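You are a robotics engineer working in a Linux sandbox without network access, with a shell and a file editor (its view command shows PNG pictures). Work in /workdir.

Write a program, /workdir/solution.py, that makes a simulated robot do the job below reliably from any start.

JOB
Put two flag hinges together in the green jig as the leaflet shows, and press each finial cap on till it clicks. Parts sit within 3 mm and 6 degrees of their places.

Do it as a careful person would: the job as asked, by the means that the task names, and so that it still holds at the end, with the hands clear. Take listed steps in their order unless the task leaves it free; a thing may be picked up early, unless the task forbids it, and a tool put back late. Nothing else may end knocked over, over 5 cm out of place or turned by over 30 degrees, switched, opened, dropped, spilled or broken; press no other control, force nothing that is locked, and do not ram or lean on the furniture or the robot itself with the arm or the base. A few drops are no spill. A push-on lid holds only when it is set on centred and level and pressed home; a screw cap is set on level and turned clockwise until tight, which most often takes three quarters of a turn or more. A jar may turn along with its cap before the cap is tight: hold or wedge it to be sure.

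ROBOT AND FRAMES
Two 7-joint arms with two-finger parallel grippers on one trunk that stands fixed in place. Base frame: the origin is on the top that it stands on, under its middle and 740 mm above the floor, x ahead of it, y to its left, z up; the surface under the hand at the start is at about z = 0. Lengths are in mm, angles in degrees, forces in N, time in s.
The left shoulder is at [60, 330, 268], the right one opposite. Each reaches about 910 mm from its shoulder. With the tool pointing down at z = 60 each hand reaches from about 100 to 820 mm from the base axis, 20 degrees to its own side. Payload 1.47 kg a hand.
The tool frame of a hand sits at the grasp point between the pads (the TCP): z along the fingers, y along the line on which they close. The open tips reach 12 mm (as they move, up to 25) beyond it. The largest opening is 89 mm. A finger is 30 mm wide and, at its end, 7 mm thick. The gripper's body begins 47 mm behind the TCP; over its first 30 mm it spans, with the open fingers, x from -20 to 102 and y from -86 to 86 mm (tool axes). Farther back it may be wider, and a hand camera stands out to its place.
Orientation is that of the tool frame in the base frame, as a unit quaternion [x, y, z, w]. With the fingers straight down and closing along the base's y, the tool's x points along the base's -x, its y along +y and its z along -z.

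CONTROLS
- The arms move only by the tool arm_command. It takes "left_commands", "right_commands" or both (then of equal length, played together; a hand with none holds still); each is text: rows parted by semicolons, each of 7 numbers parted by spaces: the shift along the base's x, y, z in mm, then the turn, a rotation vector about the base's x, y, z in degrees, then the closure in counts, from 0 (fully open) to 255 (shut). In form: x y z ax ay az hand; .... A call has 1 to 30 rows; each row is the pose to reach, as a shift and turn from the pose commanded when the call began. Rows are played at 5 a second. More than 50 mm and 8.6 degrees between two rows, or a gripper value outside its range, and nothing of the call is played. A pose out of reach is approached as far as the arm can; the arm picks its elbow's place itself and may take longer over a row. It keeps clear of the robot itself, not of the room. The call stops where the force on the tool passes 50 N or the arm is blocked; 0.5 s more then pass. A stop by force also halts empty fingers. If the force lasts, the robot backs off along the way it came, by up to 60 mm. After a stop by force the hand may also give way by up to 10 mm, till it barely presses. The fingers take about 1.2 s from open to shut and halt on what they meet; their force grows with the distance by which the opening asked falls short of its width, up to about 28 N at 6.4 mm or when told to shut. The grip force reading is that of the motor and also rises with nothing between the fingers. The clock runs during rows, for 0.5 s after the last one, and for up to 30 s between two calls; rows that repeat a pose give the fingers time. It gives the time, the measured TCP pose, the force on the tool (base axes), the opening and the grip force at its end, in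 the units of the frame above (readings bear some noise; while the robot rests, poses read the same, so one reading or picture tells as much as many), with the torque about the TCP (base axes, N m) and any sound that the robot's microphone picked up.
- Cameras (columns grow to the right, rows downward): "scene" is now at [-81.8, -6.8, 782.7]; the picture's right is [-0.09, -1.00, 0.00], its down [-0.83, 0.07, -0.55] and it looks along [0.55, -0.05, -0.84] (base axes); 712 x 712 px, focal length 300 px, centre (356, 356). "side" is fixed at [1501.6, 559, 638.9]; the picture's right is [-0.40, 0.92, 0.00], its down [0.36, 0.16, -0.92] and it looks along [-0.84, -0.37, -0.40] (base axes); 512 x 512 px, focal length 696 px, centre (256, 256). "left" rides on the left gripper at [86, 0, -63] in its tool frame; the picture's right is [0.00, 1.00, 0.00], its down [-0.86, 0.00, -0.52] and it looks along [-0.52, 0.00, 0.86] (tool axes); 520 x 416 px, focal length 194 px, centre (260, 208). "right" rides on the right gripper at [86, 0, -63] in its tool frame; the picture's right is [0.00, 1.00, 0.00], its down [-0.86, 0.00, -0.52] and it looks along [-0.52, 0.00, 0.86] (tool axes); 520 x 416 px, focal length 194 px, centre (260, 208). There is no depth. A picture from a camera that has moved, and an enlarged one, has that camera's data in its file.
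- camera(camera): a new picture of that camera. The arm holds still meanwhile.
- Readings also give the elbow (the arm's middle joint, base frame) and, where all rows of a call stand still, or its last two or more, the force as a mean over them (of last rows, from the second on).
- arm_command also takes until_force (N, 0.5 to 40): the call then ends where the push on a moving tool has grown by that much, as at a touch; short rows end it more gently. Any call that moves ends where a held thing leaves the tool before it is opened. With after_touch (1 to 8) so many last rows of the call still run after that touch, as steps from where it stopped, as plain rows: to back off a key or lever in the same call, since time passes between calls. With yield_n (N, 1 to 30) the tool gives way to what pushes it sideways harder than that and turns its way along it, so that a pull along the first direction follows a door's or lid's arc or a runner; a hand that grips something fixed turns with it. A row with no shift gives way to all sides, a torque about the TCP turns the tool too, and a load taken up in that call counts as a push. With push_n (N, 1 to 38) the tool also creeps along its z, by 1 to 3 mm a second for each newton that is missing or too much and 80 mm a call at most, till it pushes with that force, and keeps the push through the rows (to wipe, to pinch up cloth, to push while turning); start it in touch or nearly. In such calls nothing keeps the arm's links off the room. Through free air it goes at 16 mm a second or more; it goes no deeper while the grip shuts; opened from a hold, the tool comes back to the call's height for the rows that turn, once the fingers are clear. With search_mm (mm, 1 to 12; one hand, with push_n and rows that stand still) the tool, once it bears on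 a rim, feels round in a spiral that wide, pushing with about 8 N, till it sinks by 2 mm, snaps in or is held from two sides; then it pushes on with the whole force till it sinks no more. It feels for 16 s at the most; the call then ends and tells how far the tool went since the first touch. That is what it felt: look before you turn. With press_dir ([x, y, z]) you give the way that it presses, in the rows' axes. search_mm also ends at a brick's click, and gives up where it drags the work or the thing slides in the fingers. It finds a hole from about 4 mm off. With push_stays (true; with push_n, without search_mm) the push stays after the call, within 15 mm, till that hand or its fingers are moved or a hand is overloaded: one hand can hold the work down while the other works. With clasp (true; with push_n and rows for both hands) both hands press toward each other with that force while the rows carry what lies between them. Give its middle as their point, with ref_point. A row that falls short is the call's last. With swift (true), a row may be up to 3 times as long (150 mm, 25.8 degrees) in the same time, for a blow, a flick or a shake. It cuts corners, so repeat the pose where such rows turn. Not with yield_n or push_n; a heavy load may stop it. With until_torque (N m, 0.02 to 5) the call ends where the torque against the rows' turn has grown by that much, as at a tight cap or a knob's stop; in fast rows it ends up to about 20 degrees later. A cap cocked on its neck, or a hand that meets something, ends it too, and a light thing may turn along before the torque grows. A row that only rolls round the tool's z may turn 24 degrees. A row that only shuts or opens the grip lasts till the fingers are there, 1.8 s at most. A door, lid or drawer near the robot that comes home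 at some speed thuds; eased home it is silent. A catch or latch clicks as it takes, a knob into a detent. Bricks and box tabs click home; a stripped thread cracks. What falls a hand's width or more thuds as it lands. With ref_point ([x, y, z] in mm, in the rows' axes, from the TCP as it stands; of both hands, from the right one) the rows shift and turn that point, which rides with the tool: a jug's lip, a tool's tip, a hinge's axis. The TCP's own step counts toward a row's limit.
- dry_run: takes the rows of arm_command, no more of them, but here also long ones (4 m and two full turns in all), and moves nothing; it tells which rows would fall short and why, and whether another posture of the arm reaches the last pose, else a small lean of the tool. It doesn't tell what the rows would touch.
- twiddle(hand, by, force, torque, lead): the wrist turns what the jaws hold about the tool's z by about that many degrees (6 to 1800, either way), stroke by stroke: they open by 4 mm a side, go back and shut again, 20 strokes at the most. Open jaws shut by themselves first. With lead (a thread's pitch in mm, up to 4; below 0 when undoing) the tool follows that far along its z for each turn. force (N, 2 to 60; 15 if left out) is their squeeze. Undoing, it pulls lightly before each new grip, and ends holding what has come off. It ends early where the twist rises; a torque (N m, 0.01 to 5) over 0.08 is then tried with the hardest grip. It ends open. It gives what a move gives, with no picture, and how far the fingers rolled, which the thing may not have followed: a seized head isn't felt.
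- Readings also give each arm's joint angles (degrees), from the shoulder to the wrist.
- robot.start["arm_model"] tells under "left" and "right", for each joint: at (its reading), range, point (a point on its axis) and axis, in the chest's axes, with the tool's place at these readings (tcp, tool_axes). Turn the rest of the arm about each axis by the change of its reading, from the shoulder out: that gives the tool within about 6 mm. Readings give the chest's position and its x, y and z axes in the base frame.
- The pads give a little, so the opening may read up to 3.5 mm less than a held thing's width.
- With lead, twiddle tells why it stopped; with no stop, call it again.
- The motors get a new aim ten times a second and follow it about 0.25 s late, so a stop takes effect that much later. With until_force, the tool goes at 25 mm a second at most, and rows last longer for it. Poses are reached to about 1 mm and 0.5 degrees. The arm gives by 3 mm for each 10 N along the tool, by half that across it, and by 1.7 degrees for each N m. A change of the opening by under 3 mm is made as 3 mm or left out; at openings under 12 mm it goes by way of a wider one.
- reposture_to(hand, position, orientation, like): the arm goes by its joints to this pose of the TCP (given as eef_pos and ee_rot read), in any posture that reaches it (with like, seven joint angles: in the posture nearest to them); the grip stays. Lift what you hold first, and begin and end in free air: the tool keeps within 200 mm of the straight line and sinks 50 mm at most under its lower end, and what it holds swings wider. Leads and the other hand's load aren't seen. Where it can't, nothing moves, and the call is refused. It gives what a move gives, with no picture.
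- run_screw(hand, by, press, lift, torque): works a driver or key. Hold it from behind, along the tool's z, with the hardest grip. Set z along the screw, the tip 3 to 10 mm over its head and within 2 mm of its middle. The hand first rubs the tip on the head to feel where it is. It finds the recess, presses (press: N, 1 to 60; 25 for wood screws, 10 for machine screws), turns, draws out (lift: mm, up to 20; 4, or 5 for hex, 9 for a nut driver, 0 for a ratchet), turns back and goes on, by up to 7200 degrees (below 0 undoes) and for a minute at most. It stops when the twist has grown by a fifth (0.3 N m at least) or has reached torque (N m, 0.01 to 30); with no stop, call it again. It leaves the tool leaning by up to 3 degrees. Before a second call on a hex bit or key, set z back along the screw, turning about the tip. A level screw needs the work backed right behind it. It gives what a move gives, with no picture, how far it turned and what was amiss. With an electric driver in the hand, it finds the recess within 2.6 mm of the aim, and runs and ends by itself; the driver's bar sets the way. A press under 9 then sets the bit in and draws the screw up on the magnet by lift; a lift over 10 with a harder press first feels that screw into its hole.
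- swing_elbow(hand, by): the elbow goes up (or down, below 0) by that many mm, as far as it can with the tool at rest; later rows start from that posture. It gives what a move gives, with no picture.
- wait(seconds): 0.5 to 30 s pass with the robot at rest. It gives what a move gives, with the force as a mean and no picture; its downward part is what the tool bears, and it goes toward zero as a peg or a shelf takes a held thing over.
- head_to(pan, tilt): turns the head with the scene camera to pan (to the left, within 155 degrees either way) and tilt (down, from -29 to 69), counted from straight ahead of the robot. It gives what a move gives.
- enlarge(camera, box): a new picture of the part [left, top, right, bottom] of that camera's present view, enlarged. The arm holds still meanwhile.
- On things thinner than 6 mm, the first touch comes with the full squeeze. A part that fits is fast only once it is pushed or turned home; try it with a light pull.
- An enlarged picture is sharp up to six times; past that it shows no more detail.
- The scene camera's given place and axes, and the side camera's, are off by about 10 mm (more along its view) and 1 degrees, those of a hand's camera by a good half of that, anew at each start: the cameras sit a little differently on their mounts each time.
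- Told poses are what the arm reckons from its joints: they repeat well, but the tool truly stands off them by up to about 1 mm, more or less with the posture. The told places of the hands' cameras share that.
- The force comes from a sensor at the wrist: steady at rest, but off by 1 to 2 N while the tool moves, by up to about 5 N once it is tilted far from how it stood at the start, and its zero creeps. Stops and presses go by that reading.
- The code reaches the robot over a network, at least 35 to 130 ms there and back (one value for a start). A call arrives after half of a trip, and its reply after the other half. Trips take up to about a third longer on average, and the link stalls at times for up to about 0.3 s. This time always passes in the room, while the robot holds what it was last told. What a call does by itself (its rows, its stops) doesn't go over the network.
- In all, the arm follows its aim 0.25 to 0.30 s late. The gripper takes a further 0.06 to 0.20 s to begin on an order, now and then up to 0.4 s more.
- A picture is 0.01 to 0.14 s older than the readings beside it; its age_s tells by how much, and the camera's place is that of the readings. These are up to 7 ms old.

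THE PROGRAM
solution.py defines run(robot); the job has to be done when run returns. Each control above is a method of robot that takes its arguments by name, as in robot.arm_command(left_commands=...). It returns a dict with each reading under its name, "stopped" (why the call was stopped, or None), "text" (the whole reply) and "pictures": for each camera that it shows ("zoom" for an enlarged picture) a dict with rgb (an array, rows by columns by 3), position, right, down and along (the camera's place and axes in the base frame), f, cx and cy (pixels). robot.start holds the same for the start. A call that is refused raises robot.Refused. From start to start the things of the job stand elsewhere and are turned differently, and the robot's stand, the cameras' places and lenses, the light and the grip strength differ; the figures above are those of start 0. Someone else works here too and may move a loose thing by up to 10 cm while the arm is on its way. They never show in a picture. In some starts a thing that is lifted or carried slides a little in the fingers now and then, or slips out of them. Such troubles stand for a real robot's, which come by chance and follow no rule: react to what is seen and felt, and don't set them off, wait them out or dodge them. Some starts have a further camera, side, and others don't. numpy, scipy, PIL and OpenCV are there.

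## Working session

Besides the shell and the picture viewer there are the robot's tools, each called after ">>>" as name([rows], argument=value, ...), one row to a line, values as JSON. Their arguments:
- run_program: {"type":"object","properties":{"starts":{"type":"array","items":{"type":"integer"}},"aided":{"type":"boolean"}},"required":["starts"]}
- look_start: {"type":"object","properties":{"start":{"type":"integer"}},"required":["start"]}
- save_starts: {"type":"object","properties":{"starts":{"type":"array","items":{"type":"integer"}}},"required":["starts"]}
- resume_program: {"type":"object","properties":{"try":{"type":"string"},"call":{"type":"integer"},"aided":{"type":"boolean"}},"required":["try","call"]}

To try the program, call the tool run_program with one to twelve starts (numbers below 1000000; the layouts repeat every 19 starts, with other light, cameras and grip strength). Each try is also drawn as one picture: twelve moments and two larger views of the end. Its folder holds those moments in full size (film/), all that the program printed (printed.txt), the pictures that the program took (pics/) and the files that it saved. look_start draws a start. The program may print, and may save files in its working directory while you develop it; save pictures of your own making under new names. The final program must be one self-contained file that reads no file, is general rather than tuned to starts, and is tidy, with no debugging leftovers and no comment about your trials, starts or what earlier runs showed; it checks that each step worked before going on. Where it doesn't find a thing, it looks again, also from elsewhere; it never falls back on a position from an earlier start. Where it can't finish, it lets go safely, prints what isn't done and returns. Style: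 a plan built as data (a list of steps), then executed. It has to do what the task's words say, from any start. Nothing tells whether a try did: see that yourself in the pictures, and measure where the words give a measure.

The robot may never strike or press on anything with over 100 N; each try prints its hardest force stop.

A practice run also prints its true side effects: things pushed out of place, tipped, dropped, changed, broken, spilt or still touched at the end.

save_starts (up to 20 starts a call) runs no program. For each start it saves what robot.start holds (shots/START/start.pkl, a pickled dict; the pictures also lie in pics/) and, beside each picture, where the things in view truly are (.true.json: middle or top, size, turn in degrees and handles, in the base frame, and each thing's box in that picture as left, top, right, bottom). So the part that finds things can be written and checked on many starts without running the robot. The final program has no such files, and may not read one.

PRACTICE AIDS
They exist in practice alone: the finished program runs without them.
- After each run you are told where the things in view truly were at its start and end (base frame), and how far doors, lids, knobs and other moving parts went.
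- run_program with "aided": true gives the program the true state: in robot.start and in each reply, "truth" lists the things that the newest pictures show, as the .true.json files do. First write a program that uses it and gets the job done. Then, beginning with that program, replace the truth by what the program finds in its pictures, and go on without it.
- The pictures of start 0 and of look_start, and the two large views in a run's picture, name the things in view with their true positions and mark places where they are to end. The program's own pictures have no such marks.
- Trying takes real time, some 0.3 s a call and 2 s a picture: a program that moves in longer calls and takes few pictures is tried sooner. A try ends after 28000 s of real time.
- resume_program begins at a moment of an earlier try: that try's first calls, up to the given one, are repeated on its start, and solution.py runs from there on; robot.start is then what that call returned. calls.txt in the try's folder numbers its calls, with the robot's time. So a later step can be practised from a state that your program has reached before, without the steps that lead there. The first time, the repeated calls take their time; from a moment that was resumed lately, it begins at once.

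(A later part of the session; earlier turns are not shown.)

```bash
cd /workdir && cat src/p9_handling.py src/pz_job.py
```

```text
# ---------------------------------------------------------------- handling parts

TOUCH = 5.0             # N: the push at which a feeling move ends
FIRM = 40.0             # N: the hardest push on a cap
HOME = 3.5              # a part that is felt to land no higher than this over its goal is there
PROBES = ((0, 3), (0, -3), (3, 0), (-3, 0), (0, 6), (0, -6))    # where to feel for a pin: along the grip, across it


class Hands:
    """Picks parts up, puts them down and presses on them."""

    def __init__(self, planner):
        self.planner, self.mover, self.bench = planner, planner.mover, planner.bench
        self.unseen = set()     # the parts that a hand on its way to them did not see

    def reach(self, arm, target, stance):
        """Swings to a pose near a stance, in a posture like its own."""
        joints = self.mover.follow(arm, [target], stance.joints)
        if joints is None:
            raise Trouble("the pose is out of reach")
        self.mover.travel(arm, target, joints[0])

    def sight(self, arm, part):
        """Measures a part afresh from where the hand is; tells whether it is still there."""
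        view = arm.view(part.middle, part.shape.radius + 12)
        steep = angle_between(view.eye - part.middle, Z) < 50 and not is_leaning(part)
        freedom = ACROSS if not steep else SLIDING if part.kind.round and abs(part.at[2, 2]) > 0.99 else ON_TOP
        seen = fit_closely(view, part, freedom, self.bench.besides(part))
        log("sight", seen.middle - part.middle, rotation_vector(part.at, seen.at), "%.2f" % seen.score)
        if seen.score < 0.45 or seen.offset_from(part) > 6:
            return False
        part.at = seen.at
        return True

    def approach(self, transfer):
        """Brings the open fingers round a part, with two looks at it on the way."""
        arm, part = transfer.arm, transfer.part
        tool = inverse(part.at) @ transfer.pick.at
        for back, step in ((40, 20), (5, 5)):
            if not self.sight(arm, part) and part not in self.unseen:
                self.unseen.add(part)
                raise Trouble(f"the {part.kind.name} is not seen where it was")
            stopped = arm.line(backed(part.at @ tool, back), step, until_force=TOUCH)
            if stopped:
                break
        self.unseen.discard(part)
        if not stopped:
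            arm.line(part.at @ tool, 1.5, until_force=TOUCH)
        log("at grip", six(inverse(part.at @ tool) @ arm.at))
        if distance(arm.at, part.at @ tool) > 3:
            raise Trouble(f"the fingers met something on their way to the {part.kind.name}")

    @staticmethod
    def skim(arm, grip):
        """Feels for the top under the open fingers, and takes the height at which they will close just over it."""
        planned = arm.aim
        growth = (finger_reach(grip.pinch.width) - finger_reach(grip.opening)) * -planned[2, 2]
        touched = arm.line(lifted(planned, -growth - 3.5), 0.8, until_force=3)
        log("skim", bool(touched), arm.at[2, 3] + growth - planned[2, 3], arm.reading("contact_force"))
        arm.line(lifted(planned, arm.at[2, 3] + growth + 0.3 - planned[2, 3]) if touched else planned)

    def pick(self, transfer):
        arm, part, grip = transfer.arm, transfer.part, transfer.grip
        start = backed(transfer.pick.at, STAND_OFF)
        arm.set_gap(grip.opening)
        self.reach(arm, start, transfer.pick)
        try:
            self.approach(transfer)
            if grip.skims:
                self.skim(arm, grip)
            arm.set_gap(0)
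            if not arm.spans(grip.pinch.width):
                arm.set_gap(grip.opening)
                raise Trouble(f"the fingers did not close on the {part.kind.name}")
        except Trouble:
            arm.line(start, 15)
            raise
        arm.load, arm.grip = part.placed(inverse(grip.at)), grip
        free, away = way_out(arm.aim, self.bench.depth_on_pin(part))
        self.bench.things.remove(part)
        if arm.play(between(arm.aim, free, 6) + between(free, away, 20)):
            arm.line(away, 15)
        self.check_hold(arm)

    @staticmethod
    def check_hold(arm):
        if not arm.holds():
            raise Trouble(f"the {arm.load.kind.name} has slipped out of the fingers")

    def measure_load(self, arm):
        """Sees how the part sits in the fingers; tells whether it has slid in them."""
        self.check_hold(arm)
        load, width = arm.load, arm.grip.pinch.width
        hand = [obstacle(gripper_shape(round(width))), *(obstacle(FINGER, at) for at in finger_frames(width))]
        view = arm.in_hand(arm.view(carry(arm.at, load.middle), load.shape.radius + 14), hand)

        def merit(guess):
            along_sight = (guess.middle - load.middle) @ unit(load.middle - view.eye)
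            return guess.score - 0.01 * guess.offset_from(load) - 0.04 * abs(along_sight)

        log_load(arm, load)
        seen = max(fit_closely(view, load, ACROSS), fit_closely(view, load, IN_FINGERS), key=merit)
        if seen.score < 0.6 or seen.offset_from(load) > 1.8:
            pads, down = (finger_reach(width) - 7) * Z, -arm.at[2, :3] * [1, 0, 1]
            guesses = [load.placed(pose(pads + slide * down) @ turn(Y, angle) @ pose(-pads) @ load.at)
                       for slide, angle in grid((0, 4, 8), (-36, -24, -12, 0, 12, 24, 36))]
            seen = max(seen, *(fit_closely(view, guess, IN_FINGERS) for guess in guesses), key=merit)
        log("SLID" if seen.offset_from(load) > 2.5 else "load", seen.middle - load.middle, rotation_vector(load.at, seen.at), "%.2f" % seen.score, "gap", arm.gap)
        if seen.score < 0.35:
            return False
        arm.load = seen
        return seen.offset_from(load) > 2.5

    def hover(self, arm, goal, stance):
        """Brings the load before its goal; gives the stance from which it goes there as it now sits in the fingers."""
        end = stance.at @ arm.load.at
        self.reach(arm, way_in(stance.at, goal.depth)[0], stance)
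        if self.measure_load(arm):
            stance = self.planner.putting(arm, arm.load, replace(arm.grip, at=inverse(arm.load.at)), goal)
            if not stance:
                raise Trouble(f"the {arm.load.kind.name} has slid too far in the fingers")
            end = stance.at @ arm.load.at
            self.reach(arm, way_in(stance.at, goal.depth)[0], stance)
            self.measure_load(arm)
        return stance, end

    @staticmethod
    def tool_for(arm, end, planned):
        """The tool's pose that puts its load there; a round part keeps the planned heading of the hand."""
        load = arm.load
        if not load.kind.round or abs(load.at[1, 2]) > 0.7:
            return end @ inverse(load.at)
        held = frame(load.at[:3, 3], load.at[:3, 2], Y)
        return frame(end[:3, 3], end[:3, 2], planned[:3, 1]) @ inverse(held)

    @staticmethod
    def feel_down(arm, target, depth):
        """Feels down to a pose, slowly where the load enters and where it lands; tells how far over it that ended."""
        heights = [depth + ENTRY, depth + 3, max(depth - 4, 2.5), 2.5, -8]
        arm.play([at for top, end, step in zip(heights, heights[1:], (4, 1.2, 5, 1.0))
                  for at in between(lifted(target, top), lifted(target, end), step)], until_force=TOUCH)
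        log("lowered %.1f of %.0f" % (arm.at[2, 3] - target[2, 3], depth))
        return arm.at[2, 3] - target[2, 3]

    def lower(self, arm, target, depth):
        """Lowers the load to a pose, feeling round for the way where it lands early; tells how far over it it ends."""
        level = frame(0 * Z, Z, target[:3, 1])
        arm.line(lifted(target, depth + ENTRY), 15)
        short = self.feel_down(arm, target, depth)
        for probe in PROBES if depth and arm.load.kind is not PIN else ():
            if short > max(HOME, depth - 5) and arm.holds():
                spot = pose(carry(level, (*probe, 0))) @ target
                arm.play([*between(arm.aim, lifted(arm.aim, max(depth + ENTRY - short, 0)), 4), way_in(spot, depth)[1]])
                log("PROBE", probe)
                short = self.feel_down(arm, spot, depth)
        if short > HOME and arm.holds() and depth and (arm.load.kind is PIN or short < depth - 5):
            arm.play([arm.aim], push_n=10, search_mm=4, press_dir=[0, 0, -1])
            log("SEARCHED", arm.at[:3, 3] - target[:3, 3])
        return arm.at[2, 3] - target[2, 3]

    @staticmethod
    def let_go(arm):
        arm.set_gap(arm.grip.opening)
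        arm.load = None
        near = backed(arm.aim, 24)
        arm.play(between(arm.aim, near, 8) + between(near, backed(arm.aim, STAND_OFF), 20))

    def put(self, arm, goal, stance, aim=None):
        """Takes the load to its goal and lets go of it; aim tells by sight how far off the goal is. Gives the part."""
        kind = arm.load.kind
        for _ in range(3):
            stance, end = self.hover(arm, goal, stance)
            end = goal.nearest(end)
            end = pose(aim()) @ end if aim else end
            target = self.tool_for(arm, end, stance.at)
            short = self.lower(arm, target, goal.depth)
            threaded = kind is not PIN and short < goal.depth - 5
            if short < HOME + 2 * (not goal.depth) or threaded or not arm.holds():
                self.let_go(arm)
                return Thing(kind, lifted(end, short * (short > HOME) * bool(goal.depth)))
            arm.line(way_in(target, goal.depth)[1], 6)
            arm.line(way_in(stance.at, goal.depth)[0], 15)
        raise Trouble(f"the {kind.name} does not come to rest where it should")

    def put_by(self, arm, goal, stance):
        """Puts the load down on the table."""
        part = self.put(arm, goal, stance)
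        part.at = squared_up(part, 1)
        self.bench.things.append(part)
        return part

    def set_down(self, arm):
        """Puts the load down wherever it can, as it would rest or else as it is held."""
        held = arm.load.placed(arm.at @ arm.load.at)
        as_held = pose(-held.middle * [1, 1, 0] - held.lowest * Z) @ held.at
        rests = [at for rest in held.kind.rests for at in either_way_up(held.kind, rest)]
        for rest, height, spot in itertools.product([*rests, as_held], (0, 4, 10), self.planner.free_spots(held)):
            goal, grip = Goal(pose(spot + height * Z) @ SPINS @ rest, 0), replace(arm.grip, at=inverse(arm.load.at))
            if angle_between((rest @ grip.at)[:3, 2], -Z) < MOST_TILT:
                stance = self.planner.putting(arm, held, grip, goal)
                if stance:
                    return self.put_by(arm, goal, stance)
        raise Trouble(f"there is no room to put the {held.kind.name} down")

    @staticmethod
    def bear_down(arm):
        """Pushes harder step by step till a click is heard, and holds the fingertips on their spot as the arm gives."""
        tip, clicks, first = finger_reach(0) * Z, arm.rig.clicks, arm.aim
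        spot, idle = carry(arm.at, tip), arm.reading("contact_force")[2]
        for _ in range(26):
            drift, give = carry(arm.at, tip) - spot, carry(arm.aim, tip) - carry(arm.at, tip)
            deeper = np.clip((FIRM + idle - arm.reading("contact_force")[2]) / 3, 0, 2)
            sideways = (deeper * give / max(-give[2], 5) - 0.8 * drift) * [1, 1, 0]
            log("bear", drift, arm.reading("contact_force"), arm.rig.clicks)
            if arm.rig.clicks > clicks or np.linalg.norm(drift[:2]) > 4 or arm.bear_on(sideways - deeper * Z):
                break
        arm.line(first, 6)

    def press(self, cap):
        """Presses on a cap with the shut fingertips; tells whether they felt it."""
        arm, stance = self.planner.pressing(cap)
        self.planner.failures.append(stance.at)
        start, entry = way_in(stance.at, 0)
        arm.set_gap(0)
        self.reach(arm, start, stance)
        arm.line(entry, 15)
        felt = arm.line(lifted(stance.at, -6), 1.2, until_force=3)
        log("touch", arm.at[:3, 3] - stance.at[:3, 3], "tilt %.0f" % angle_between(stance.at[:3, 2], -Z))
        if felt:
            self.bear_down(arm)
        arm.play(between(arm.aim, entry, 6) + between(entry, start, 15))
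        return bool(felt)


# ---------------------------------------------------------------- the job

GOOD_ENOUGH = (14, 30, 75)      # the costs under which no further route of one, two or three transfers is looked for


@dataclass(frozen=True)
class Seat:
    """A part's place in one of the two hinges."""
    name: str
    kind: Kind
    bottom: float           # the height of its underside
    floor: float            # the fingers stay over this height
    flag: float             # degrees from pointing outward
    end: int                # 0 or 1: at which end of the jig

    def __str__(self):
        return f"{self.name} of hinge {self.end + 1}"

    @property
    def depth(self):
        return (JIG_TOP if self.kind is PIN else PIN_TIP) - self.bottom

    def at(self, jig):
        height = self.bottom + self.kind.height / 2
        return jig.at @ turn(Z, 180 * self.end) @ shift(SOCKET_X, 0, height) @ turn(Z, self.flag)

    def goal(self, jig):
        poses = self.at(jig) @ (SPINS if self.kind.round else SPINS[:1])
        return Goal(poses, self.floor, self.depth)


LAYERS = [("pin", PIN, SOCKET_FLOOR, 40, 0), ("lower leaf", LEAF, 18, 36, 0), ("thrust ring", RING, 58, 50, 0),
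          ("upper leaf", LEAF, 66, 84, 180), ("washer", WASHER, 106, 100, 0), ("cap", CAP, 112, 102, 0)]
SEATS = [Seat(*layer, end) for layer in LAYERS for end in (0, 1)]
LAST_SEATS = {seat.kind: seat for seat in SEATS}


class Fitter:
    """Does the steps of the plan."""

    def __init__(self, robot):
        self.rig, self.bench = Rig(robot), Bench()
        self.mover = Mover(self.rig, self.bench)
        self.lookout, self.planner = Lookout(self.mover), Planner(self.mover)
        self.hands = Hands(self.planner)
        self.clicked = {}       # seat -> whether its part clicked as it was put there

    def aim(self, arm, seat):
        """How far off its known place the socket or the tip of the pin is seen."""
        place = seat.at(self.bench.jig)[:3, 3]
        if seat.kind is PIN:
            mark, point = self.bench.jig, place * [1, 1, 0] + JIG_TOP * Z
        else:
            mark = self.bench.mounted[SEATS[seat.end]]
            point = carry(mark.at, (PIN.height / 2 - 4) * Z)
        view = arm.view(point, 24)
        view.robot_parts.append(arm.load.placed(arm.at @ arm.load.at))
        seen = fit_closely(view, mark, ACROSS_ONLY, self.bench.besides(mark))
        log("aim", seen.middle - mark.middle, "%.2f" % seen.score)
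        if seen.score < 0.3 or seen.offset_from(mark) > 5:
            seen = mark
        return (carry(seen.at @ inverse(mark.at), point) - place) * [1, 1, 0]

    def best_route(self, seat):
        """The first transfer of the best route by which a part can get to a seat, or None."""
        goal = seat.goal(self.bench.jig)
        parts = sorted(self.bench.loose(seat.kind), key=lambda part: distance(part.at, goal.poses[0]))
        best = None
        for (hops, good_enough), part in itertools.product(enumerate(GOOD_ENOUGH, 1), parts):
            if not best or best.cost > good_enough:
                routes = filter(None, [best, self.planner.route(part, goal, hops)])
                best = min(routes, key=lambda transfer: transfer.cost, default=None)
        return best

    def aside(self, part):
        """A transfer that puts a part down on a free spot, at best one from which it goes to a seat; or None."""
        goal = LAST_SEATS[part.kind].goal(self.bench.jig)
        return self.planner.route(part, goal, 2) or next(self.planner.stops(part), None)

    def next_transfer(self, seat):
        """Takes a part toward a seat, or else moves one that keeps a hand from doing so."""
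        transfer, due = self.best_route(seat), self.bench.loose(seat.kind)
        for other in self.bench.loose(*PARTS):
            if not transfer and any(0 < distance(part.at, other.at) < 130 for part in due):
                with self.bench.supposing(without=[other]):
                    helps = self.best_route(seat)
                transfer = helps and self.aside(other)
        if not transfer:
            raise Trouble(f"there is no way to take a {seat.kind.name} there" if due else f"no {seat.kind.name} is found")
        return transfer

    def will_be_shut_in(self, part):
        """Whether the hinges, as far as they are built by then, will keep the hands from a part."""
        seat, jig = LAST_SEATS[part.kind], self.bench.jig
        if jig.clearance(part.middle[None])[0] > 110:
            return False
        with self.bench.supposing(also=[Thing(other.kind, other.at(jig)) for other in SEATS[:SEATS.index(seat)]]):
            return not (self.planner.route(part, seat.goal(jig), 1) or any(self.planner.stops(part)))

    def find_on_pin(self, seat):
        """Looks from two sides for a part at a seat or higher up its pin; notes it if it is there."""
        due = Thing(seat.kind, seat.at(self.bench.jig))
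        views = self.lookout.views_of(due.at[:3, 3], 280, 100)
        coarse = [view.shrunk(2) for view in views]
        rises, angles = np.arange(0, seat.depth + 1, 4), np.arange(0, 360, 360 if seat.kind.round else 7.5)
        guesses = [due.placed(lifted(due.at, rise) @ turn(Z, angle)) for rise, angle in grid(rises, angles)]
        guesses = guesses[:1] + sorted(guesses[1:], key=lambda guess: -agreement(coarse, guess, self.bench.things))[:8]
        for guess in guesses:
            fit(views, {guess: THREADED}, self.bench.things, blurs=(6, 4, 3, 2, 1.5, 1))
            guess.score = agreement(coarse, guess, self.bench.things)
        part = max(guesses, key=lambda guess: guess.score)
        log("on pin", desc(part), part.score, part.offset_from(due))
        if part.score > 0.55:
            self.bench.things.append(part)
            if part.offset_from(due) < HOME:
                self.bench.mounted[seat] = part

    def check_seat(self, arm, seat, part):
        """Sees that a part that was let go is in its seat."""
        seen = fit_closely(arm.view(part.middle, part.shape.radius + 12), part, ACROSS, self.bench.things)
        log("check", seen.middle - part.middle, rotation_vector(part.at, seen.at), "%.2f" % seen.score)
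        if seen.score > 0.5 and seen.offset_from(part) < 2 and part.lowest < seat.bottom + HOME:
            self.bench.things.append(part)
            self.bench.mounted[seat] = part
        else:
            self.find_on_pin(seat)
        if seat not in self.bench.mounted:
            raise Trouble(f"the {seat.name} is not seen in its place")

    def carry_out(self, transfer, seat=None):
        """Makes a transfer. If it goes wrong, empties the hand and finds out where the part now is."""
        arm, part = transfer.arm, transfer.part
        log_transfer(transfer)
        try:
            self.hands.pick(transfer)
            if transfer.goal.depth:
                self.check_seat(arm, seat, self.hands.put(arm, transfer.goal, transfer.put, lambda: self.aim(arm, seat)))
            else:
                self.lookout.examined.add(self.hands.put_by(arm, transfer.goal, transfer.put))
        except Trouble as trouble:
            log("TROUBLE", trouble)
            place = arm.at[:3, 3]
            if part in self.bench.things:
                place = part.middle
                self.planner.failures += [transfer.pick.at] * (part not in self.hands.unseen)
                self.lookout.examine(part)
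            elif arm.holds():
                self.planner.failures.append(transfer.put.at)
                self.lookout.examine(self.hands.set_down(arm))
            elif arm.load:
                arm.load = None
                if transfer.goal.depth and np.linalg.norm((place - transfer.end[:3, 3])[:2]) < 70:
                    self.find_on_pin(seat)
            self.lookout.take_stock([part.kind], place)
            raise

    def put_aside(self, parts):
        for part in parts:
            transfer = part in self.bench.things and self.aside(part)
            if transfer:
                self.carry_out(transfer)

    def empty_hands(self):
        for arm in self.rig.arms:
            if arm.holds():
                self.lookout.examine(self.hands.set_down(arm))
            arm.load = None

    def get_bearings(self):
        self.lookout.get_bearings()

    def find_parts(self):
        self.lookout.take_stock(PARTS, self.bench.jig.middle)

    def make_room(self):
        self.put_aside(self.bench.on_jig())
        self.put_aside(filter(self.will_be_shut_in, self.bench.loose(LEAF, RING, WASHER, CAP)))

    def mount(self, seat):
        for _ in range(6):
            if not self.bench.loose(seat.kind):
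                self.lookout.take_stock([seat.kind], self.bench.jig.middle)
            self.put_aside(self.bench.on_jig())
            clicks = self.rig.clicks
            self.carry_out(self.next_transfer(seat), seat)
            if seat in self.bench.mounted:
                self.clicked[seat] = self.rig.clicks > clicks
                return
        raise Trouble(f"the {seat.name} gets no nearer to its place")

    def press(self, seat):
        if seat not in self.bench.mounted:
            self.mount(seat)
        cap, clicks = self.bench.mounted[seat], self.rig.clicks
        if self.clicked[seat]:
            return
        if not self.hands.press(cap):
            del self.bench.mounted[seat]
            self.lookout.examine(cap)
            raise Trouble("the cap is not felt on its pin")
        if self.rig.clicks == clicks:
            raise Trouble("the cap did not click")

    def look_over(self, end):
        """Sees from two sides that all the parts of a hinge are in their places."""
        seats = [seat for seat in SEATS if seat.end == end and seat.kind is not PIN]
        views = self.lookout.views_of(SEATS[end].at(self.bench.jig)[:3, 3] + 15 * Z, 300, 85)
        for seat in seats:
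            part = self.bench.mounted[seat]
            seen = [fit_closely(view, part, ACROSS, self.bench.besides(part)) for view in views]
            log("over", seat.name, ["%.2f %.1f" % (one.score, one.offset_from(part)) for one in seen])
            if not any(one.score > 0.3 and one.offset_from(part) < HOME for one in seen):
                raise Trouble(f"the {seat.name} is not seen in its place")

    def stand_clear(self):
        """Empties the hands and takes them out of the way."""
        with suppress(Trouble):
            self.empty_hands()
        for arm in self.rig.arms:
            self.mover.park(arm)


@dataclass(frozen=True)
class Step:
    """One step of the plan; its action checks its own work, and raises Trouble where that fell short."""
    title: str
    action: Callable
    arguments: tuple = ()
    tries: int = 6


PLAN = [
    Step("find the jig and set up the cameras", Fitter.get_bearings, tries=2),
    Step("find the parts", Fitter.find_parts, tries=2),
    Step("make room for the hinges", Fitter.make_room),
    *(Step(f"put the {seat} in its place", Fitter.mount, (seat,)) for seat in SEATS),
    *(Step(f"press the {seat} on till it clicks", Fitter.press, (seat,), 4) for seat in SEATS if seat.kind is CAP),
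    *(Step(f"see that hinge {end + 1} is whole", Fitter.look_over, (end,), 2) for end in (0, 1)),
]


def perform(fitter, step):
    """Tries a step till it works, or has failed too often; tells whether it worked."""
    for _ in range(step.tries):
        log_step(fitter, step)
        try:
            fitter.empty_hands()
            step.action(fitter, *step.arguments)
            return True
        except Trouble as trouble:
            print(f"Trying to {step.title}: {trouble}.")
    return False


def run(robot):
    fitter, steps = Fitter(robot), list(PLAN)
    while steps and perform(fitter, steps[0]):
        steps.pop(0)
    fitter.stand_clear()
    print("\n".join(f"Not done: {step.title}." for step in steps) or "Both hinges are together and capped.")
```

```bash
cd /workdir && cat src/p3_fitting.py src/p4_finding.py | head -c 29000
```

```text
# ---------------------------------------------------------------- fitting shapes to pictures

class Mount:
    """How a camera truly sits, in the frame in which it is said to sit. Fits turn it about the pivot."""

    def __init__(self, pivot=(0, 0, 0)):
        self.error = np.eye(4)
        self.pivot = pivot


class View:
    """One picture with its camera, and the parts of the robot that stood in it."""

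    def __init__(self, picture, mount, robot_parts=()):
        self.picture = picture
        self.rgb = np.ascontiguousarray(picture["rgb"])
        self.size = np.array(self.rgb.shape[1::-1])
        self.f = picture["f"]
        self.centre = np.array([picture["cx"], picture["cy"]]) - 0.5
        self.told = frame(picture["position"], picture["along"], picture["right"])
        self.mount = mount
        self.robot_parts = list(robot_parts)
        self.tints = {}

    @property
    def at(self):
        return self.told @ self.mount.error

    @property
    def eye(self):
        return self.at[:3, 3]

    @cached_property
    def tones(self):
        """The picture smoothed, on a scale on which dark edges count as much as light ones."""
        return cv2.GaussianBlur(np.sqrt(self.rgb.astype(np.float32) + 6) * 20, (0, 0), 0.8)

    @cached_property
    def grain(self):
        """The usual step in tone between neighbouring pixels where there is no edge."""
        steps = np.sqrt((np.diff(self.tones[::4], axis=1) ** 2).mean(-1))
        return max(float(np.percentile(steps, 40)), 0.25)

    def shrunk(self, times):
        """The same view at a coarser scale."""
        if times < 1.3:
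            return self
        rgb = cv2.resize(self.rgb, None, fx=1 / times, fy=1 / times, interpolation=cv2.INTER_AREA)
        lens = {key: self.picture[key] / times for key in ("f", "cx", "cy")}
        return View({**self.picture, **lens, "rgb": rgb}, self.mount, self.robot_parts)

    def project(self, points):
        p = carry(inverse(self.at), points)
        return p[..., :2] / np.maximum(p[..., 2:], 1.0) * self.f + self.centre

    def scale(self, point):
        """Pixels for each millimetre at a point."""
        return self.f / max(carry(inverse(self.at), point)[2], 1.0)

    def rays(self, pixels):
        xy = (np.asarray(pixels, float) - self.centre) / self.f
        return np.concatenate([xy, np.ones_like(xy[..., :1])], -1) @ self.at[:3, :3].T

    def on_level(self, pixels, z):
        rays = self.rays(pixels)
        return self.eye + rays * (z - self.eye[2]) / np.minimum(rays[..., 2:], -1e-3)

    def silhouette(self, things):
        """The pixels that these things cover."""
        covered = np.zeros(self.size[::-1], np.uint8)
        for thing in things:
            for solid in thing.shape.solids:
                corners = carry(thing.at, solid.corners)
                corners = corners[(corners - self.eye) @ self.at[:3, 2] > 12]
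                if len(corners) > 2:
                    cv2.fillPoly(covered, [cv2.convexHull(self.project(corners).round().astype(np.int32))], 1)
        return covered

    @cached_property
    def free(self):
        """The pixels that lie neither on the robot nor on the picture's border."""
        return np.pad(self.silhouette(self.robot_parts)[3:-3, 3:-3] == 0, 3)

    def tinted(self, tint):
        """How much of a tint each free pixel has."""
        if tint not in self.tints:
            shades = cv2.GaussianBlur(np.log(self.rgb + 8.0) @ tint, (0, 0), 0.9)
            self.tints[tint] = np.where(self.free, shades, np.nan).astype(np.float32)
        return self.tints[tint]

    def read(self, image, pixels):
        columns, rows = np.moveaxis(np.clip(pixels.round(), 0, self.size - 1).astype(int), -1, 0)
        return image[rows, columns]

    def sample(self, image, points):
        return self.read(image, self.project(points))

    def sees(self, points, others=()):
        seen = self.sample(self.free, points)
        for other in others:
            seen[seen] = ~other.hides(points[seen], self.eye)
        return seen

    def screens(self, thing, others):
        """Those of the others that may hide some of a thing."""
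        sight = thing.middle - self.eye
        return [other for other in others if other is not thing and np.linalg.norm(
            np.cross(unit(sight), other.middle - self.eye)) < other.shape.radius + thing.shape.radius]

    def outline(self, thing, others=()):
        """A thing's edges in view: points, pixels, normals in the picture, and weights."""
        points, tangents, seen = thing.shape.edges(carry(inverse(thing.at), self.eye))
        points, tangents = carry(thing.at, points[seen]), tangents[seen] @ thing.at[:3, :3].T
        seen = self.sees(points, others)
        points, tangents = points[seen], tangents[seen]
        pixels = self.project(points)
        normals = unit(self.project(points + 0.1 * tangents) - pixels)[:, ::-1] * [1, -1]
        weights = np.linalg.norm(np.cross(tangents, unit(points - self.eye)), axis=1)
        return points, pixels, normals, weights

    def steps_across(self, pixels, normals, reach):
        """Edges met along each normal: how far off they lie and how clear they are (0 to 1)."""
        offsets = np.arange(-reach - 2, reach + 3)
        along = np.array([-3, -1.5, 0, 1.5, 3])[:, None, None, None] * (normals[:, None, ::-1] * [1, -1])
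        grid = (pixels[:, None] + offsets[:, None] * normals[:, None] + along).astype(np.float32)
        lines = np.stack([cv2.remap(self.tones, g, None, cv2.INTER_LINEAR, borderMode=cv2.BORDER_REPLICATE)
                          for g in grid])
        tones = lines.mean(0)
        slope = np.sqrt(((tones[:, 2:] - tones[:, :-2]) ** 2).mean(-1)) / 2
        askew = np.sqrt(((lines[3] - lines[1]) ** 2).mean(-1))[:, 2:-2] / 3
        before, peak, after = slope[:, :-2], slope[:, 1:-1], slope[:, 2:]
        fine = (after - before) / (2 * np.maximum(2 * peak - before - after, 1e-6))
        clear = np.clip((peak / self.grain - 1.0) / 2.0, 0, 1) * np.clip(2.0 - 2.5 * askew / (peak + 1e-6), 0, 1)
        return offsets[2:-2] + np.clip(fine, -0.5, 0.5), clear * ((peak > before) & (peak >= after))

    def misfit(self, pixels, normals, blur):
        """How far off the edge that belongs to each point lies, and the trust in that."""
        offsets, clear = self.steps_across(pixels, normals, int(2.5 * blur + 1))
        likely = clear * np.exp(-0.5 * (offsets / blur) ** 2)
        total = likely.sum(1)
        return (likely * offsets).sum(1) / (total + 1e-9), total / (total + 0.25)

    def support(self, thing, others=(), ignored=None):
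        """The length of a thing's edges that the picture bears out, and the length in view."""
        _, pixels, normals, weights = self.outline(thing, self.screens(thing, others))
        if not len(pixels):
            return 0.0, 0.0
        if ignored is not None:
            weights = weights * (self.read(ignored, pixels) == 0)
        slack = max(1.0, 0.25 * self.scale(thing.middle))
        offsets, clear = self.steps_across(pixels, normals, int(2 * slack + 1))
        met = (clear * np.exp(-0.5 * (offsets / slack) ** 4)).max(1)
        return float(met @ weights) * thing.shape.spacing, float(weights.sum()) * thing.shape.spacing


def agreement(views, thing, others=()):
    """The share of a thing's edges that the views bear out; low where little of it is in view."""
    met, shown = np.sum([view.support(thing, others) for view in views], 0)
    return met / max(shown, 0.8 * thing.shape.radius * len(views) ** 0.5)


FREE = (20, 20, 20, 20, 20, 20)
ACROSS = (5, 5, 1e-4, 0.2, 0.2, 5)
ACROSS_ONLY = (5, 5, 1e-4, 1e-4, 1e-4, 1e-4)
IN_FINGERS = (3, 0.3, 3, 0.5, 5, 0.5)
THREADED = (0.1, 0.1, 5, 1e-4, 1e-4, 10)
NESTED = (1, 1, 1e-4, 1, 1, 1e-4)
RESTING = (20, 20, 3, 6, 6, 20)
SIDEWAYS = (1e-4, 0.1, 1e-4, 1e-4, 1e-4, 1e-4)
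SWIVEL = (1e-4, 1e-4, 1e-4, 0.3, 0.3, 0.3)
SLIDING = (20, 20, 1e-4, 1e-4, 1e-4, 1e-4)
ON_TOP = (20, 20, 1e-4, 1e-4, 1e-4, 10)
ON_TOP_NEARLY = (20, 20, 1.0, 0.1, 0.1, 10)


def nudge(twist, about):
    """The small motion (mm, radians) about a point, as a pose."""
    return pose(about + twist[:3], cv2.Rodrigues(twist[3:])[0]) @ pose(-about)


def fit(views, freedoms, others=(), mounts=None, blurs=(4, 3, 2, 1.5, 1, 0.8, 0.8), pairing=itertools.product,
        axes=np.eye(3)):
    """Moves things, and cameras on their mounts, till their edges lie on those in the views.

    freedoms and mounts tell for each how far it may go along and about the axes (mm, degrees).
    """
    unknowns = {**freedoms, **(mounts or {})}
    slots = {unknown: slice(6 * i, 6 * i + 6) for i, unknown in enumerate(unknowns)}
    slack = np.concatenate([[*f[:3], *np.radians(f[3:])] for f in unknowns.values()])
    springs = np.kron(np.eye(2 * len(unknowns)), axes) / slack
    stiffness = springs @ springs.T
    gone = np.zeros(len(stiffness))
    sights = [(view, thing, view.screens(thing, others)) for view, thing in pairing(views, freedoms)]
    for blur in blurs:
        system, pull = stiffness.copy(), -stiffness @ gone
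        for view, thing, screens in sights:
            points, pixels, normals, weights = view.outline(thing, screens)
            if not len(points):
                continue
            misfit, trust = view.misfit(pixels, normals, blur)
            p = carry(inverse(view.at), points)
            slope = np.column_stack([normals, -(normals * p[:, :2]).sum(1) / p[:, 2]]) * view.f / p[:, 2:]
            outer = slope @ view.at[:3, :3].T
            rows = np.zeros((len(points), len(gone)))
            turning, axis = np.cross(points - thing.middle, outer), thing.at[:3, 2] * thing.kind.round
            rows[:, slots[thing]] = np.hstack([outer, turning - np.outer(turning @ axis, axis)])
            if view.mount in slots:
                inner, levers = outer @ view.told[:3, :3], carry(inverse(view.told), points) - view.mount.pivot
                rows[:, slots[view.mount]] = -np.hstack([inner, np.cross(levers, inner)])
            weighed = rows.T * trust * weights / blur ** 2
            system += weighed @ rows
            pull += weighed @ misfit
        step = np.linalg.solve(system, pull)
        gone += step
        for thing in freedoms:
            thing.at = nudge(step[slots[thing]], thing.middle) @ thing.at
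        for mount in mounts or ():
            mount.error = nudge(step[slots[mount]], mount.pivot) @ mount.error


def fit_closely(view, thing, freedom, others=()):
    """A thing as a close view shows it, from a few millimetres off. One view tells little along its own sight."""
    axes = frame(view.eye, view.rays(view.size / 2), view.at[:3, 0]) if freedom in (ACROSS, ACROSS_ONLY) else np.eye(4)
    seen, scale = thing.placed(thing.at), view.scale(thing.middle)
    for density, blurs in ((1.6, (4, 3, 2, 1.2)), (6, (3, 2, 1.5, 1, 1))):
        fit([view.shrunk(scale / density)], {seen: freedom}, others, blurs=blurs, axes=axes[:3, :3])
    seen.score = agreement([view.shrunk(scale / 2.5)], seen, others)
    return seen


def fit_mount(views, fingers):
    """Finds how a hand's camera sits from views of its fingers; tells how well they then agree."""
    mount, ticks = views[0].mount, np.arange(-13.0, 13.1)
    shifts, scores = grid(ticks, ticks, 1.5 * ticks), 0
    for view, thing in zip(views, fingers):
        points, _, normals, _ = (column[::3] for column in view.outline(thing))
        pixels = view.project(points - (shifts @ view.at[:3, :3].T)[:, None])
        shades = cv2.GaussianBlur(np.log(view.rgb.mean(-1) + 8), (0, 0), 2.5)
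        sides = [view.read(shades, pixels + side * normals) for side in (-4, 4)]
        scores += np.clip(np.abs(sides[0] - sides[1]), 0, 0.8).sum(1)
    mount.error = mount.error @ pose(shifts[np.argmax(scores)])
    fit(views, dict.fromkeys(fingers, SIDEWAYS), mounts={mount: (3, 3, 3, 0.1, 0.1, 0.1)}, pairing=zip)
    return np.mean([agreement([view], thing) for view, thing in zip(views, fingers)])


class EdgeMap:
    """Where edges of each of twelve directions lie in part of a view, at a coarser scale."""

    def __init__(self, view, middle, radius, known, density=1.1):
        self.view = view
        self.zoom = min(1.0, density / view.scale(middle))
        self.density = self.zoom * view.scale(middle)
        half = int(radius * self.density) + 4
        self.corner = np.round(view.project(middle) * self.zoom) - half
        tones = view.tones if self.zoom > 0.8 else cv2.GaussianBlur(view.tones, (0, 0), 0.5 / self.zoom)
        warp = np.column_stack([np.eye(2) * self.zoom, -self.corner])
        patch = cv2.warpAffine(tones, warp, (2 * half + 1,) * 2, borderMode=cv2.BORDER_REPLICATE)
        inside = cv2.warpAffine(1 - 0.7 * known, warp, (2 * half + 1,) * 2)
        dx, dy = cv2.Scharr(patch, -1, 1, 0, scale=1 / 32), cv2.Scharr(patch, -1, 0, 1, scale=1 / 32)
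        xx, xy, yy = (dx * dx).mean(-1), (dx * dy).mean(-1), (dy * dy).mean(-1)
        slope, direction = np.sqrt(xx + yy), 0.5 * np.arctan2(2 * xy, xx - yy)
        ridge = slope - 0.6 * cv2.GaussianBlur(slope, (0, 0), 1.5)
        clear = np.clip(ridge / max(view.grain * self.zoom ** 0.5, 0.6) - 0.4, 0, 1) * inside
        self.maps = np.stack([self.spread(clear * np.cos(direction - k * np.pi / 12) ** 16) for k in range(12)])

    @staticmethod
    def spread(response):
        response = response.astype(np.float32)
        return cv2.GaussianBlur(cv2.dilate(response, np.ones((2, 2))), (0, 0), 0.6)

    def slide(self, thing, reach, others=()):
        """Slides a thing level by up to reach mm to where its edges match best."""
        _, pixels, normals, weights = self.view.outline(thing, others)
        if weights.sum() * thing.shape.spacing < 0.8 * thing.shape.radius:
            return Thing(thing.kind, thing.at)
        span = int(reach * self.density + 0.5)
        windows = np.lib.stride_tricks.sliding_window_view(self.maps, (2 * span + 1,) * 2, (1, 2))
        some = slice(None, None, 1 + len(pixels) // 160)
        cell = np.round(pixels[some] * self.zoom - self.corner + 0.5).astype(int) - span
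        cell = np.clip(cell, 0, windows.shape[1] - 1)
        direction = np.round(np.arctan2(normals[some, 1], normals[some, 0]) * 12 / np.pi).astype(int) % 12
        share = (weights[some] / weights[some].sum()).astype(np.float32)
        scores = np.einsum("i,ijk->jk", share, windows[direction, cell[:, 1], cell[:, 0]])
        _, score, _, best = cv2.minMaxLoc(scores)
        middle = thing.middle
        moved = self.view.on_level(self.view.project(middle) + (np.array(best) - span) / self.zoom, middle[2])
        return Thing(thing.kind, pose(moved - middle) @ thing.at, score)


# ---------------------------------------------------------------- finding things in pictures

PART_SEEN, FIXTURE_SEEN = 3.2, 0.25     # the scores from which things count as seen
LEANING = 0.8                           # the share of its score that is left to a part that does not lie flat


def level_poses(places):
    """Poses on the table for rows of x, y and heading."""
    poses = np.tile(np.eye(4), (len(places), 1, 1))
    poses[:, :2, 3] = places[:, :2]
    poses[:, :3, :3] = Rotation.from_rotvec(places[:, 2:] * Z, degrees=True).as_matrix()
    return poses


def contrast(views, kind, places, inset):
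    """How well a fixture's tint ends just where its face would end, for rows of x, y and heading."""
    face = kind.shape.solids[0]
    rim = [((s, side, 1), side * Y) for side in (-1, 1) for s in (-0.8, -0.4, 0, 0.4, 0.8)]
    rim += [((side, s, 1), side * X) for side in (-1, 1) for s in (-0.6, 0, 0.6)]
    pairs = carry(face.at, [[face.half * point + way * inset * out for point, out in rim] for way in (-1, 1)])
    poses = level_poses(places)
    inner, outer = pairs[:, None] @ poses[:, :3, :3].transpose(0, 2, 1) + poses[:, None, :3, 3]
    steps = np.array([view.sample(view.tinted(kind.tint), inner) - view.sample(view.tinted(kind.tint), outer)
                      for view in views])
    count = np.isfinite(steps).sum(0)
    steps = np.nansum(np.clip(steps, -0.5, 1), 0) / np.maximum(count, 1)
    return steps.sum(1) / np.maximum((count > 0).sum(1), 0.7 * len(rim))


def drawings(views, places):
    """The share of the leaflet's nine panels that would show some green, for rows of x, y and heading."""
    panels = grid((-135, 0, 135), (-110, -25, 60), (1,))[:, None] + grid((-36, -12, 12, 36), (-18, 0, 18), (0,))
    poses = level_poses(places) @ LEAFLET.shape.solids[0].at
    points = panels @ poses[:, None, :3, :3].transpose(0, 1, 3, 2) + poses[:, None, None, :3, 3]
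    green, seen = False, False
    for view in views:
        tint = view.sample(view.tinted(GREEN) - np.nanmedian(view.tinted(GREEN)), points)
        light = view.sample(view.tinted(LIGHT) - np.nanmedian(view.tinted(LIGHT)), points)
        green = green | ((tint > 0.25).any(-1) & (light > 0.7).any(-1))
        seen = seen | np.isfinite(tint).all(-1)
    return green.sum(1) / np.maximum((seen | green).sum(1), 6)


def locate(views, kind, middle, reach):
    """The likeliest places of a fixture within reach of a point, the best first."""
    def scores(places, insets):
        outline = np.mean([contrast(views, kind, places, inset) for inset in insets], 0)
        return 0.6 * outline + 0.4 * drawings(views, places) if kind is LEAFLET else outline

    ticks = np.arange(-reach, reach + 1, 28)
    places = grid(ticks, ticks, np.arange(0, 360 if kind is LEAFLET else 180, 12))
    places = places[np.hypot(places[:, 0], places[:, 1]) <= reach] + [*middle[:2], 0]
    places = places[np.argsort(-contrast(views, kind, places, 22))[:2000]]
    places = places[np.argsort(-scores(places, (22,)))]
    found = []
    while len(places) and len(found) < 10:
        best = places[0]
        places = places[(np.abs(places - best) > [45, 45, 20]).any(1)]
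        for step, inset in ((8, 14), (4, 7), (1.5, 4)):
            near = best + grid(*[np.arange(-4, 5) * step] * 3) * [1, 1, 0.3]
            near_scores = contrast(views, kind, near, inset)
            best = near[near_scores > near_scores.max() - 0.01].mean(0)
        found.append(Thing(kind, level_poses(best[None])[0], scores(best[None], (6, 12, 20))[0]))
    return sorted(found, key=lambda thing: -thing.score)


@lru_cache(maxsize=None)
def attitudes(kind):
    """The ways in which a part may stand, lie or lean on a top, each at all headings, over the origin."""
    groups = []
    for at in (*kind.rests, *(turn(Y, lean) for lean in kind.leans)):
        at = pose(-Thing(kind, at).middle * [1, 1, 0] - carry(at, kind.shape.skin(4))[:, 2].min() * Z) @ at
        count = 1 if kind.round and at[2, 2] > 0.99 else int(1.25 * kind.shape.radius)
        groups.append([turn(Z, 360 * i / count) @ at for i in range(count)])
    return groups


def has_its_colour(view, part):
    """A washer is brass, a cap black, and the rest steel."""
    covered = view.silhouette([part])
    width = 2 * int(8 * view.scale(part.middle)) + 1
    around = cv2.dilate(covered, np.ones((width, width))) - covered
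    inside, outside = (np.log(view.rgb[(mask > 0) & view.free] + 8.0) for mask in (covered, around))
    if not len(inside) or not len(outside):
        return False
    brass = np.percentile(inside[:, 1] - inside[:, 2], 55) > 0.45
    light = np.percentile(inside.mean(1), 60 if part.kind is CAP else 92) - np.median(outside.mean(1))
    return brass == (part.kind is WASHER) and (light < 0.05 if part.kind is CAP else light > -0.1)


def fits_in(part, others):
    """Whether a part can be where it seems to be: on something, and not in it."""
    points = carry(part.at, part.shape.skin(4))
    room = clearance(points, others, 6)
    return room.min() < 5 and (room < -2).mean() < 0.15 + 0.2 * (part.kind is PIN)


def is_borne(part, others):
    """Whether a part's weight comes down among the points on which it lies."""
    points = carry(part.at, part.shape.skin(4))
    feet = points[(clearance(points, others, 3) < 2) & (points[:, 2] < part.lowest + 2), :2].astype(np.float32)
    weight = (0.4 * part.at[:3, 3] + 0.6 * part.middle)[:2]
    return len(feet) > 0 and cv2.pointPolygonTest(cv2.convexHull(feet), tuple(weight), True) > -3


class Strays:
    """The edges in a view that the known things do not account for."""

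    def __init__(self, view, things):
        self.view = view
        self.scale = view.scale(view.on_level(view.size / 2, 15))
        lines = np.zeros(view.size[::-1], np.uint8)
        for thing in things:
            for pixel in view.outline(thing, view.screens(thing, things))[1].round().astype(int):
                cv2.circle(lines, tuple(pixel), int(0.5 * thing.shape.spacing * self.scale + 1), 1, -1)
        self.known = lines | view.silhouette([thing for thing in things if thing.kind not in TOPS]) | ~view.free
        sharp = cv2.GaussianBlur(view.tones, (0, 0), 0.6) - 0.7 * cv2.GaussianBlur(view.tones, (0, 0), 6)
        dx, dy = (cv2.Scharr(sharp, -1, *way, scale=0.04) for way in ((1, 0), (0, 1)))
        self.products = [product.mean(-1) for product in (dx * dx, dx * dy, dy * dy)]
        least = 10 * max(3.0, 2.2 * view.grain)
        edges = cv2.Canny(np.int16(10 * dx), np.int16(10 * dy), least, 1.4 * least, L2gradient=True)
        self.edges = (edges > 0) & (cv2.dilate(self.known, np.ones((2 * int(self.scale + 0.5) + 1,) * 2)) == 0)

    def crowds(self):
        """Points on the bench round which such edges run both ways, the clearest first."""
        weights = self.edges * self.scale / (self.products[0] + self.products[2] + 1e-6)
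        xx, xy, yy = (cv2.GaussianBlur(weights * product, (0, 0), 8 * self.scale) for product in self.products)
        crowd = xx + yy - np.hypot(xx - yy, 2 * xy)
        peaks = (crowd > 0.018) & (crowd == cv2.dilate(crowd, np.ones((int(30 * self.scale),) * 2)))
        return self.view.on_level(np.argwhere(peaks)[np.argsort(-crowd[peaks]), ::-1], 15)

    def length_round(self, point):
        """The length of such edges within 25 mm of a point."""
        pixels = np.argwhere(self.edges)[:, ::-1]
        return (np.linalg.norm(pixels - self.view.project(point), axis=1) < 25 * self.scale).sum() / self.scale

    def merit(self, part, others):
        """The length of the edges that a part would account for, less that of its edges that are lacking."""
        met, shown = self.view.support(part, others, self.known)
        covered = cv2.dilate(self.view.silhouette([part]), np.ones((5, 5))) > 0
        return 0.5 * met - 0.8 * (shown - met) + 0.8 * self.edges[covered].sum() / self.scale


def in_plain_view(views, thing, others, share=0.7):
    points = carry(thing.at, thing.shape.skin(4 * thing.shape.spacing))
    points = points[points[:, 2] >= np.median(points[:, 2])]
    return all(view.sees(points, view.screens(thing, others)).mean() > share for view in views)


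def up_at_rest(part):
    """The direction that would point up if a part lay in the nearest attitude of rest."""
    ups = [part.at[:3, :3] @ (rest[2, :3] * [1, flip, flip])
           for rest, flip in itertools.product(part.kind.rests, (1, -1)[:1 + part.kind.reversible])]
    return max(ups, key=lambda up: up[2])


def squared_up(part, slack):
    """A part's pose, set exactly into an attitude of rest if it is within some degrees of one."""
    at = part.at @ turn(X, 180) if part.kind.reversible and part.at[2, 2] < 0 else part.at
    if part.kind.round:
        at = frame(at[:3, 3], at[:3, 2], -Z + 1e-3 * X)
    up = up_at_rest(part.placed(at))
    if angle_between(up, Z) < slack:
        return pose(part.middle) @ turn(np.cross(up, Z), angle_between(up, Z)) @ pose(-part.middle) @ at
    return at


def is_leaning(part):
    return angle_between(up_at_rest(part.placed(squared_up(part, 0))), Z) > 3


class Bench:
    """What is known of the things on the table."""

    def __init__(self):
        self.things = []
        self.mounted = {}       # seat -> the part that sits there

    def all(self, *kinds):
        return [thing for thing in self.things if thing.kind in kinds]

    def loose(self, *kinds):
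        return [part for part in self.all(*kinds) if part not in self.mounted.values()]

    def besides(self, thing):
        return [other for other in self.things if other is not thing]

    def missing(self, kinds):
        return [kind for kind in kinds if len(self.all(kind)) < kind.count]

    @property
    def jig(self):
        return self.all(JIG)[0]

    def depth_on_pin(self, part):
        """How far down a pin in the jig a part is; 0 if it is on none."""
        for pin in self.mounted.values():
            if pin.kind is PIN and np.linalg.norm((part.at - pin.at)[:2, 3]) < 5:
                return max(PIN_TIP - part.lowest, 0)
        return 0

    def on_jig(self):
        """The loose parts that lie on the jig."""
        return [part for part in self.loose(*PARTS)
                if self.jig.clearance(part.middle[None] * [1, 1, 0] + 5 * Z)[0] < 0 and not self.depth_on_pin(part)]

    @contextmanager
    def supposing(self, without=(), also=()):
        """For a while, the bench as it would be without some things and with some others."""
        things = self.things
        self.things = [thing for thing in things if thing not in without] + list(also)
        try:
            yield
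        finally:
            self.things = things

    def find_fixture(self, views, kind, middle, reach):
        """The fixture of this kind that the views bear out best, apart from those that are known; or None."""
        found = []
        for guess in locate(views, kind, middle, reach):
            fit(views, {guess: ON_TOP}, self.things, blurs=(6, 5, 4, 3, 2, 1.5, 1))
            foot = carry(guess.at, guess.shape.skin(20)) * [1, 1, 0] + Z
            guess.score = agreement(views, guess, self.things) * np.clip(guess.score / 0.5, 0, 1)
            if guess.score > FIXTURE_SEEN and (clearance(foot, self.all(*FIXTURES), 1) < 0).mean() < 0.03:
                found.append(guess)
        return max(found, key=lambda guess: guess.score, default=None)

    def identify(self, views, board):
        """Tells from its pegs and holes which board this is, and which way round."""
        guesses = [Thing(kind, board.at @ turn(Z, spin)) for kind in BOARDS for spin in (0, 180)]
        with self.supposing(without=[board]):
            for guess in guesses:
                fit(views, {guess: ON_TOP}, self.things, blurs=(6, 4, 3, 2, 1.5, 1))
                guess.score = agreement(views, guess, self.things)
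        best = max(guesses, key=lambda guess: guess.score)
        board.kind, board.at = best.kind, best.at

    def settle(self, part, way, reach):
        """Moves a part by up to reach mm along a downward way, or back, to where it rests on the table or a top."""
        points = carry(part.at, part.shape.skin(4))
        falls = [-points[:, 2].min() / way[2]]
        for top in self.all(*TOPS):
            plate = top.shape.solids[0]
            depths = (2 * plate.half[2] - points[:, 2]) / way[2]
            over = plate.clearance(carry(inverse(top.at), points + depths[:, None] * way - 2 * Z)) < -1.5
            falls.append(depths[over].min(initial=np.inf))
        part.at = pose(way * min((fall for fall in falls if abs(fall) < reach), default=0)) @ part.at

    def guesses(self, strays, point, kind):
        """Poses round a point in which a part would roughly match the stray edges of one view."""
        view = strays.view
        edge_map = EdgeMap(view, point, 2.2 * kind.shape.radius + 20, strays.known)
        for group in attitudes(kind):
            parts = [Thing(kind, at) for at in group]
            place = view.on_level(view.project(point), parts[0].middle[2]) * [1, 1, 0]
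            matches = [edge_map.slide(part.placed(pose(place) @ part.at), 0.9 * kind.shape.radius) for part in parts]
            peaks = [match for i, match in enumerate(matches)
                     if match.score >= max(0.2, matches[i - 1].score, matches[(i + 1) % len(matches)].score)]
            for match in sorted(peaks, key=lambda peak: -peak.score)[:2]:
                self.settle(match, unit(match.middle - view.eye), 40)
                yield match

    def best_of(self, evidence, candidates):
        """Fits the candidates to the views; gives the one that accounts best for their stray edges, or None."""
        if not candidates:
            return None
        views = [strays.view for strays in evidence]
        near = [thing for thing in self.things if thing.clearance(candidates[0].middle[None])[0] < 200]
        coarse = [view.shrunk(view.scale(candidates[0].middle) / 1.2) for view in views]
        for part in candidates:
            fit(coarse, {part: RESTING}, near, blurs=(2.5, 1.6, 1))
        candidates = [part for part in candidates if any(has_its_colour(view, part) for view in coarse)]
        candidates = sorted(candidates, key=lambda part: -agreement(coarse, part, near))[:8]

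        def weigh(part, freedom):
            fit(views, {part: freedom}, ne
```

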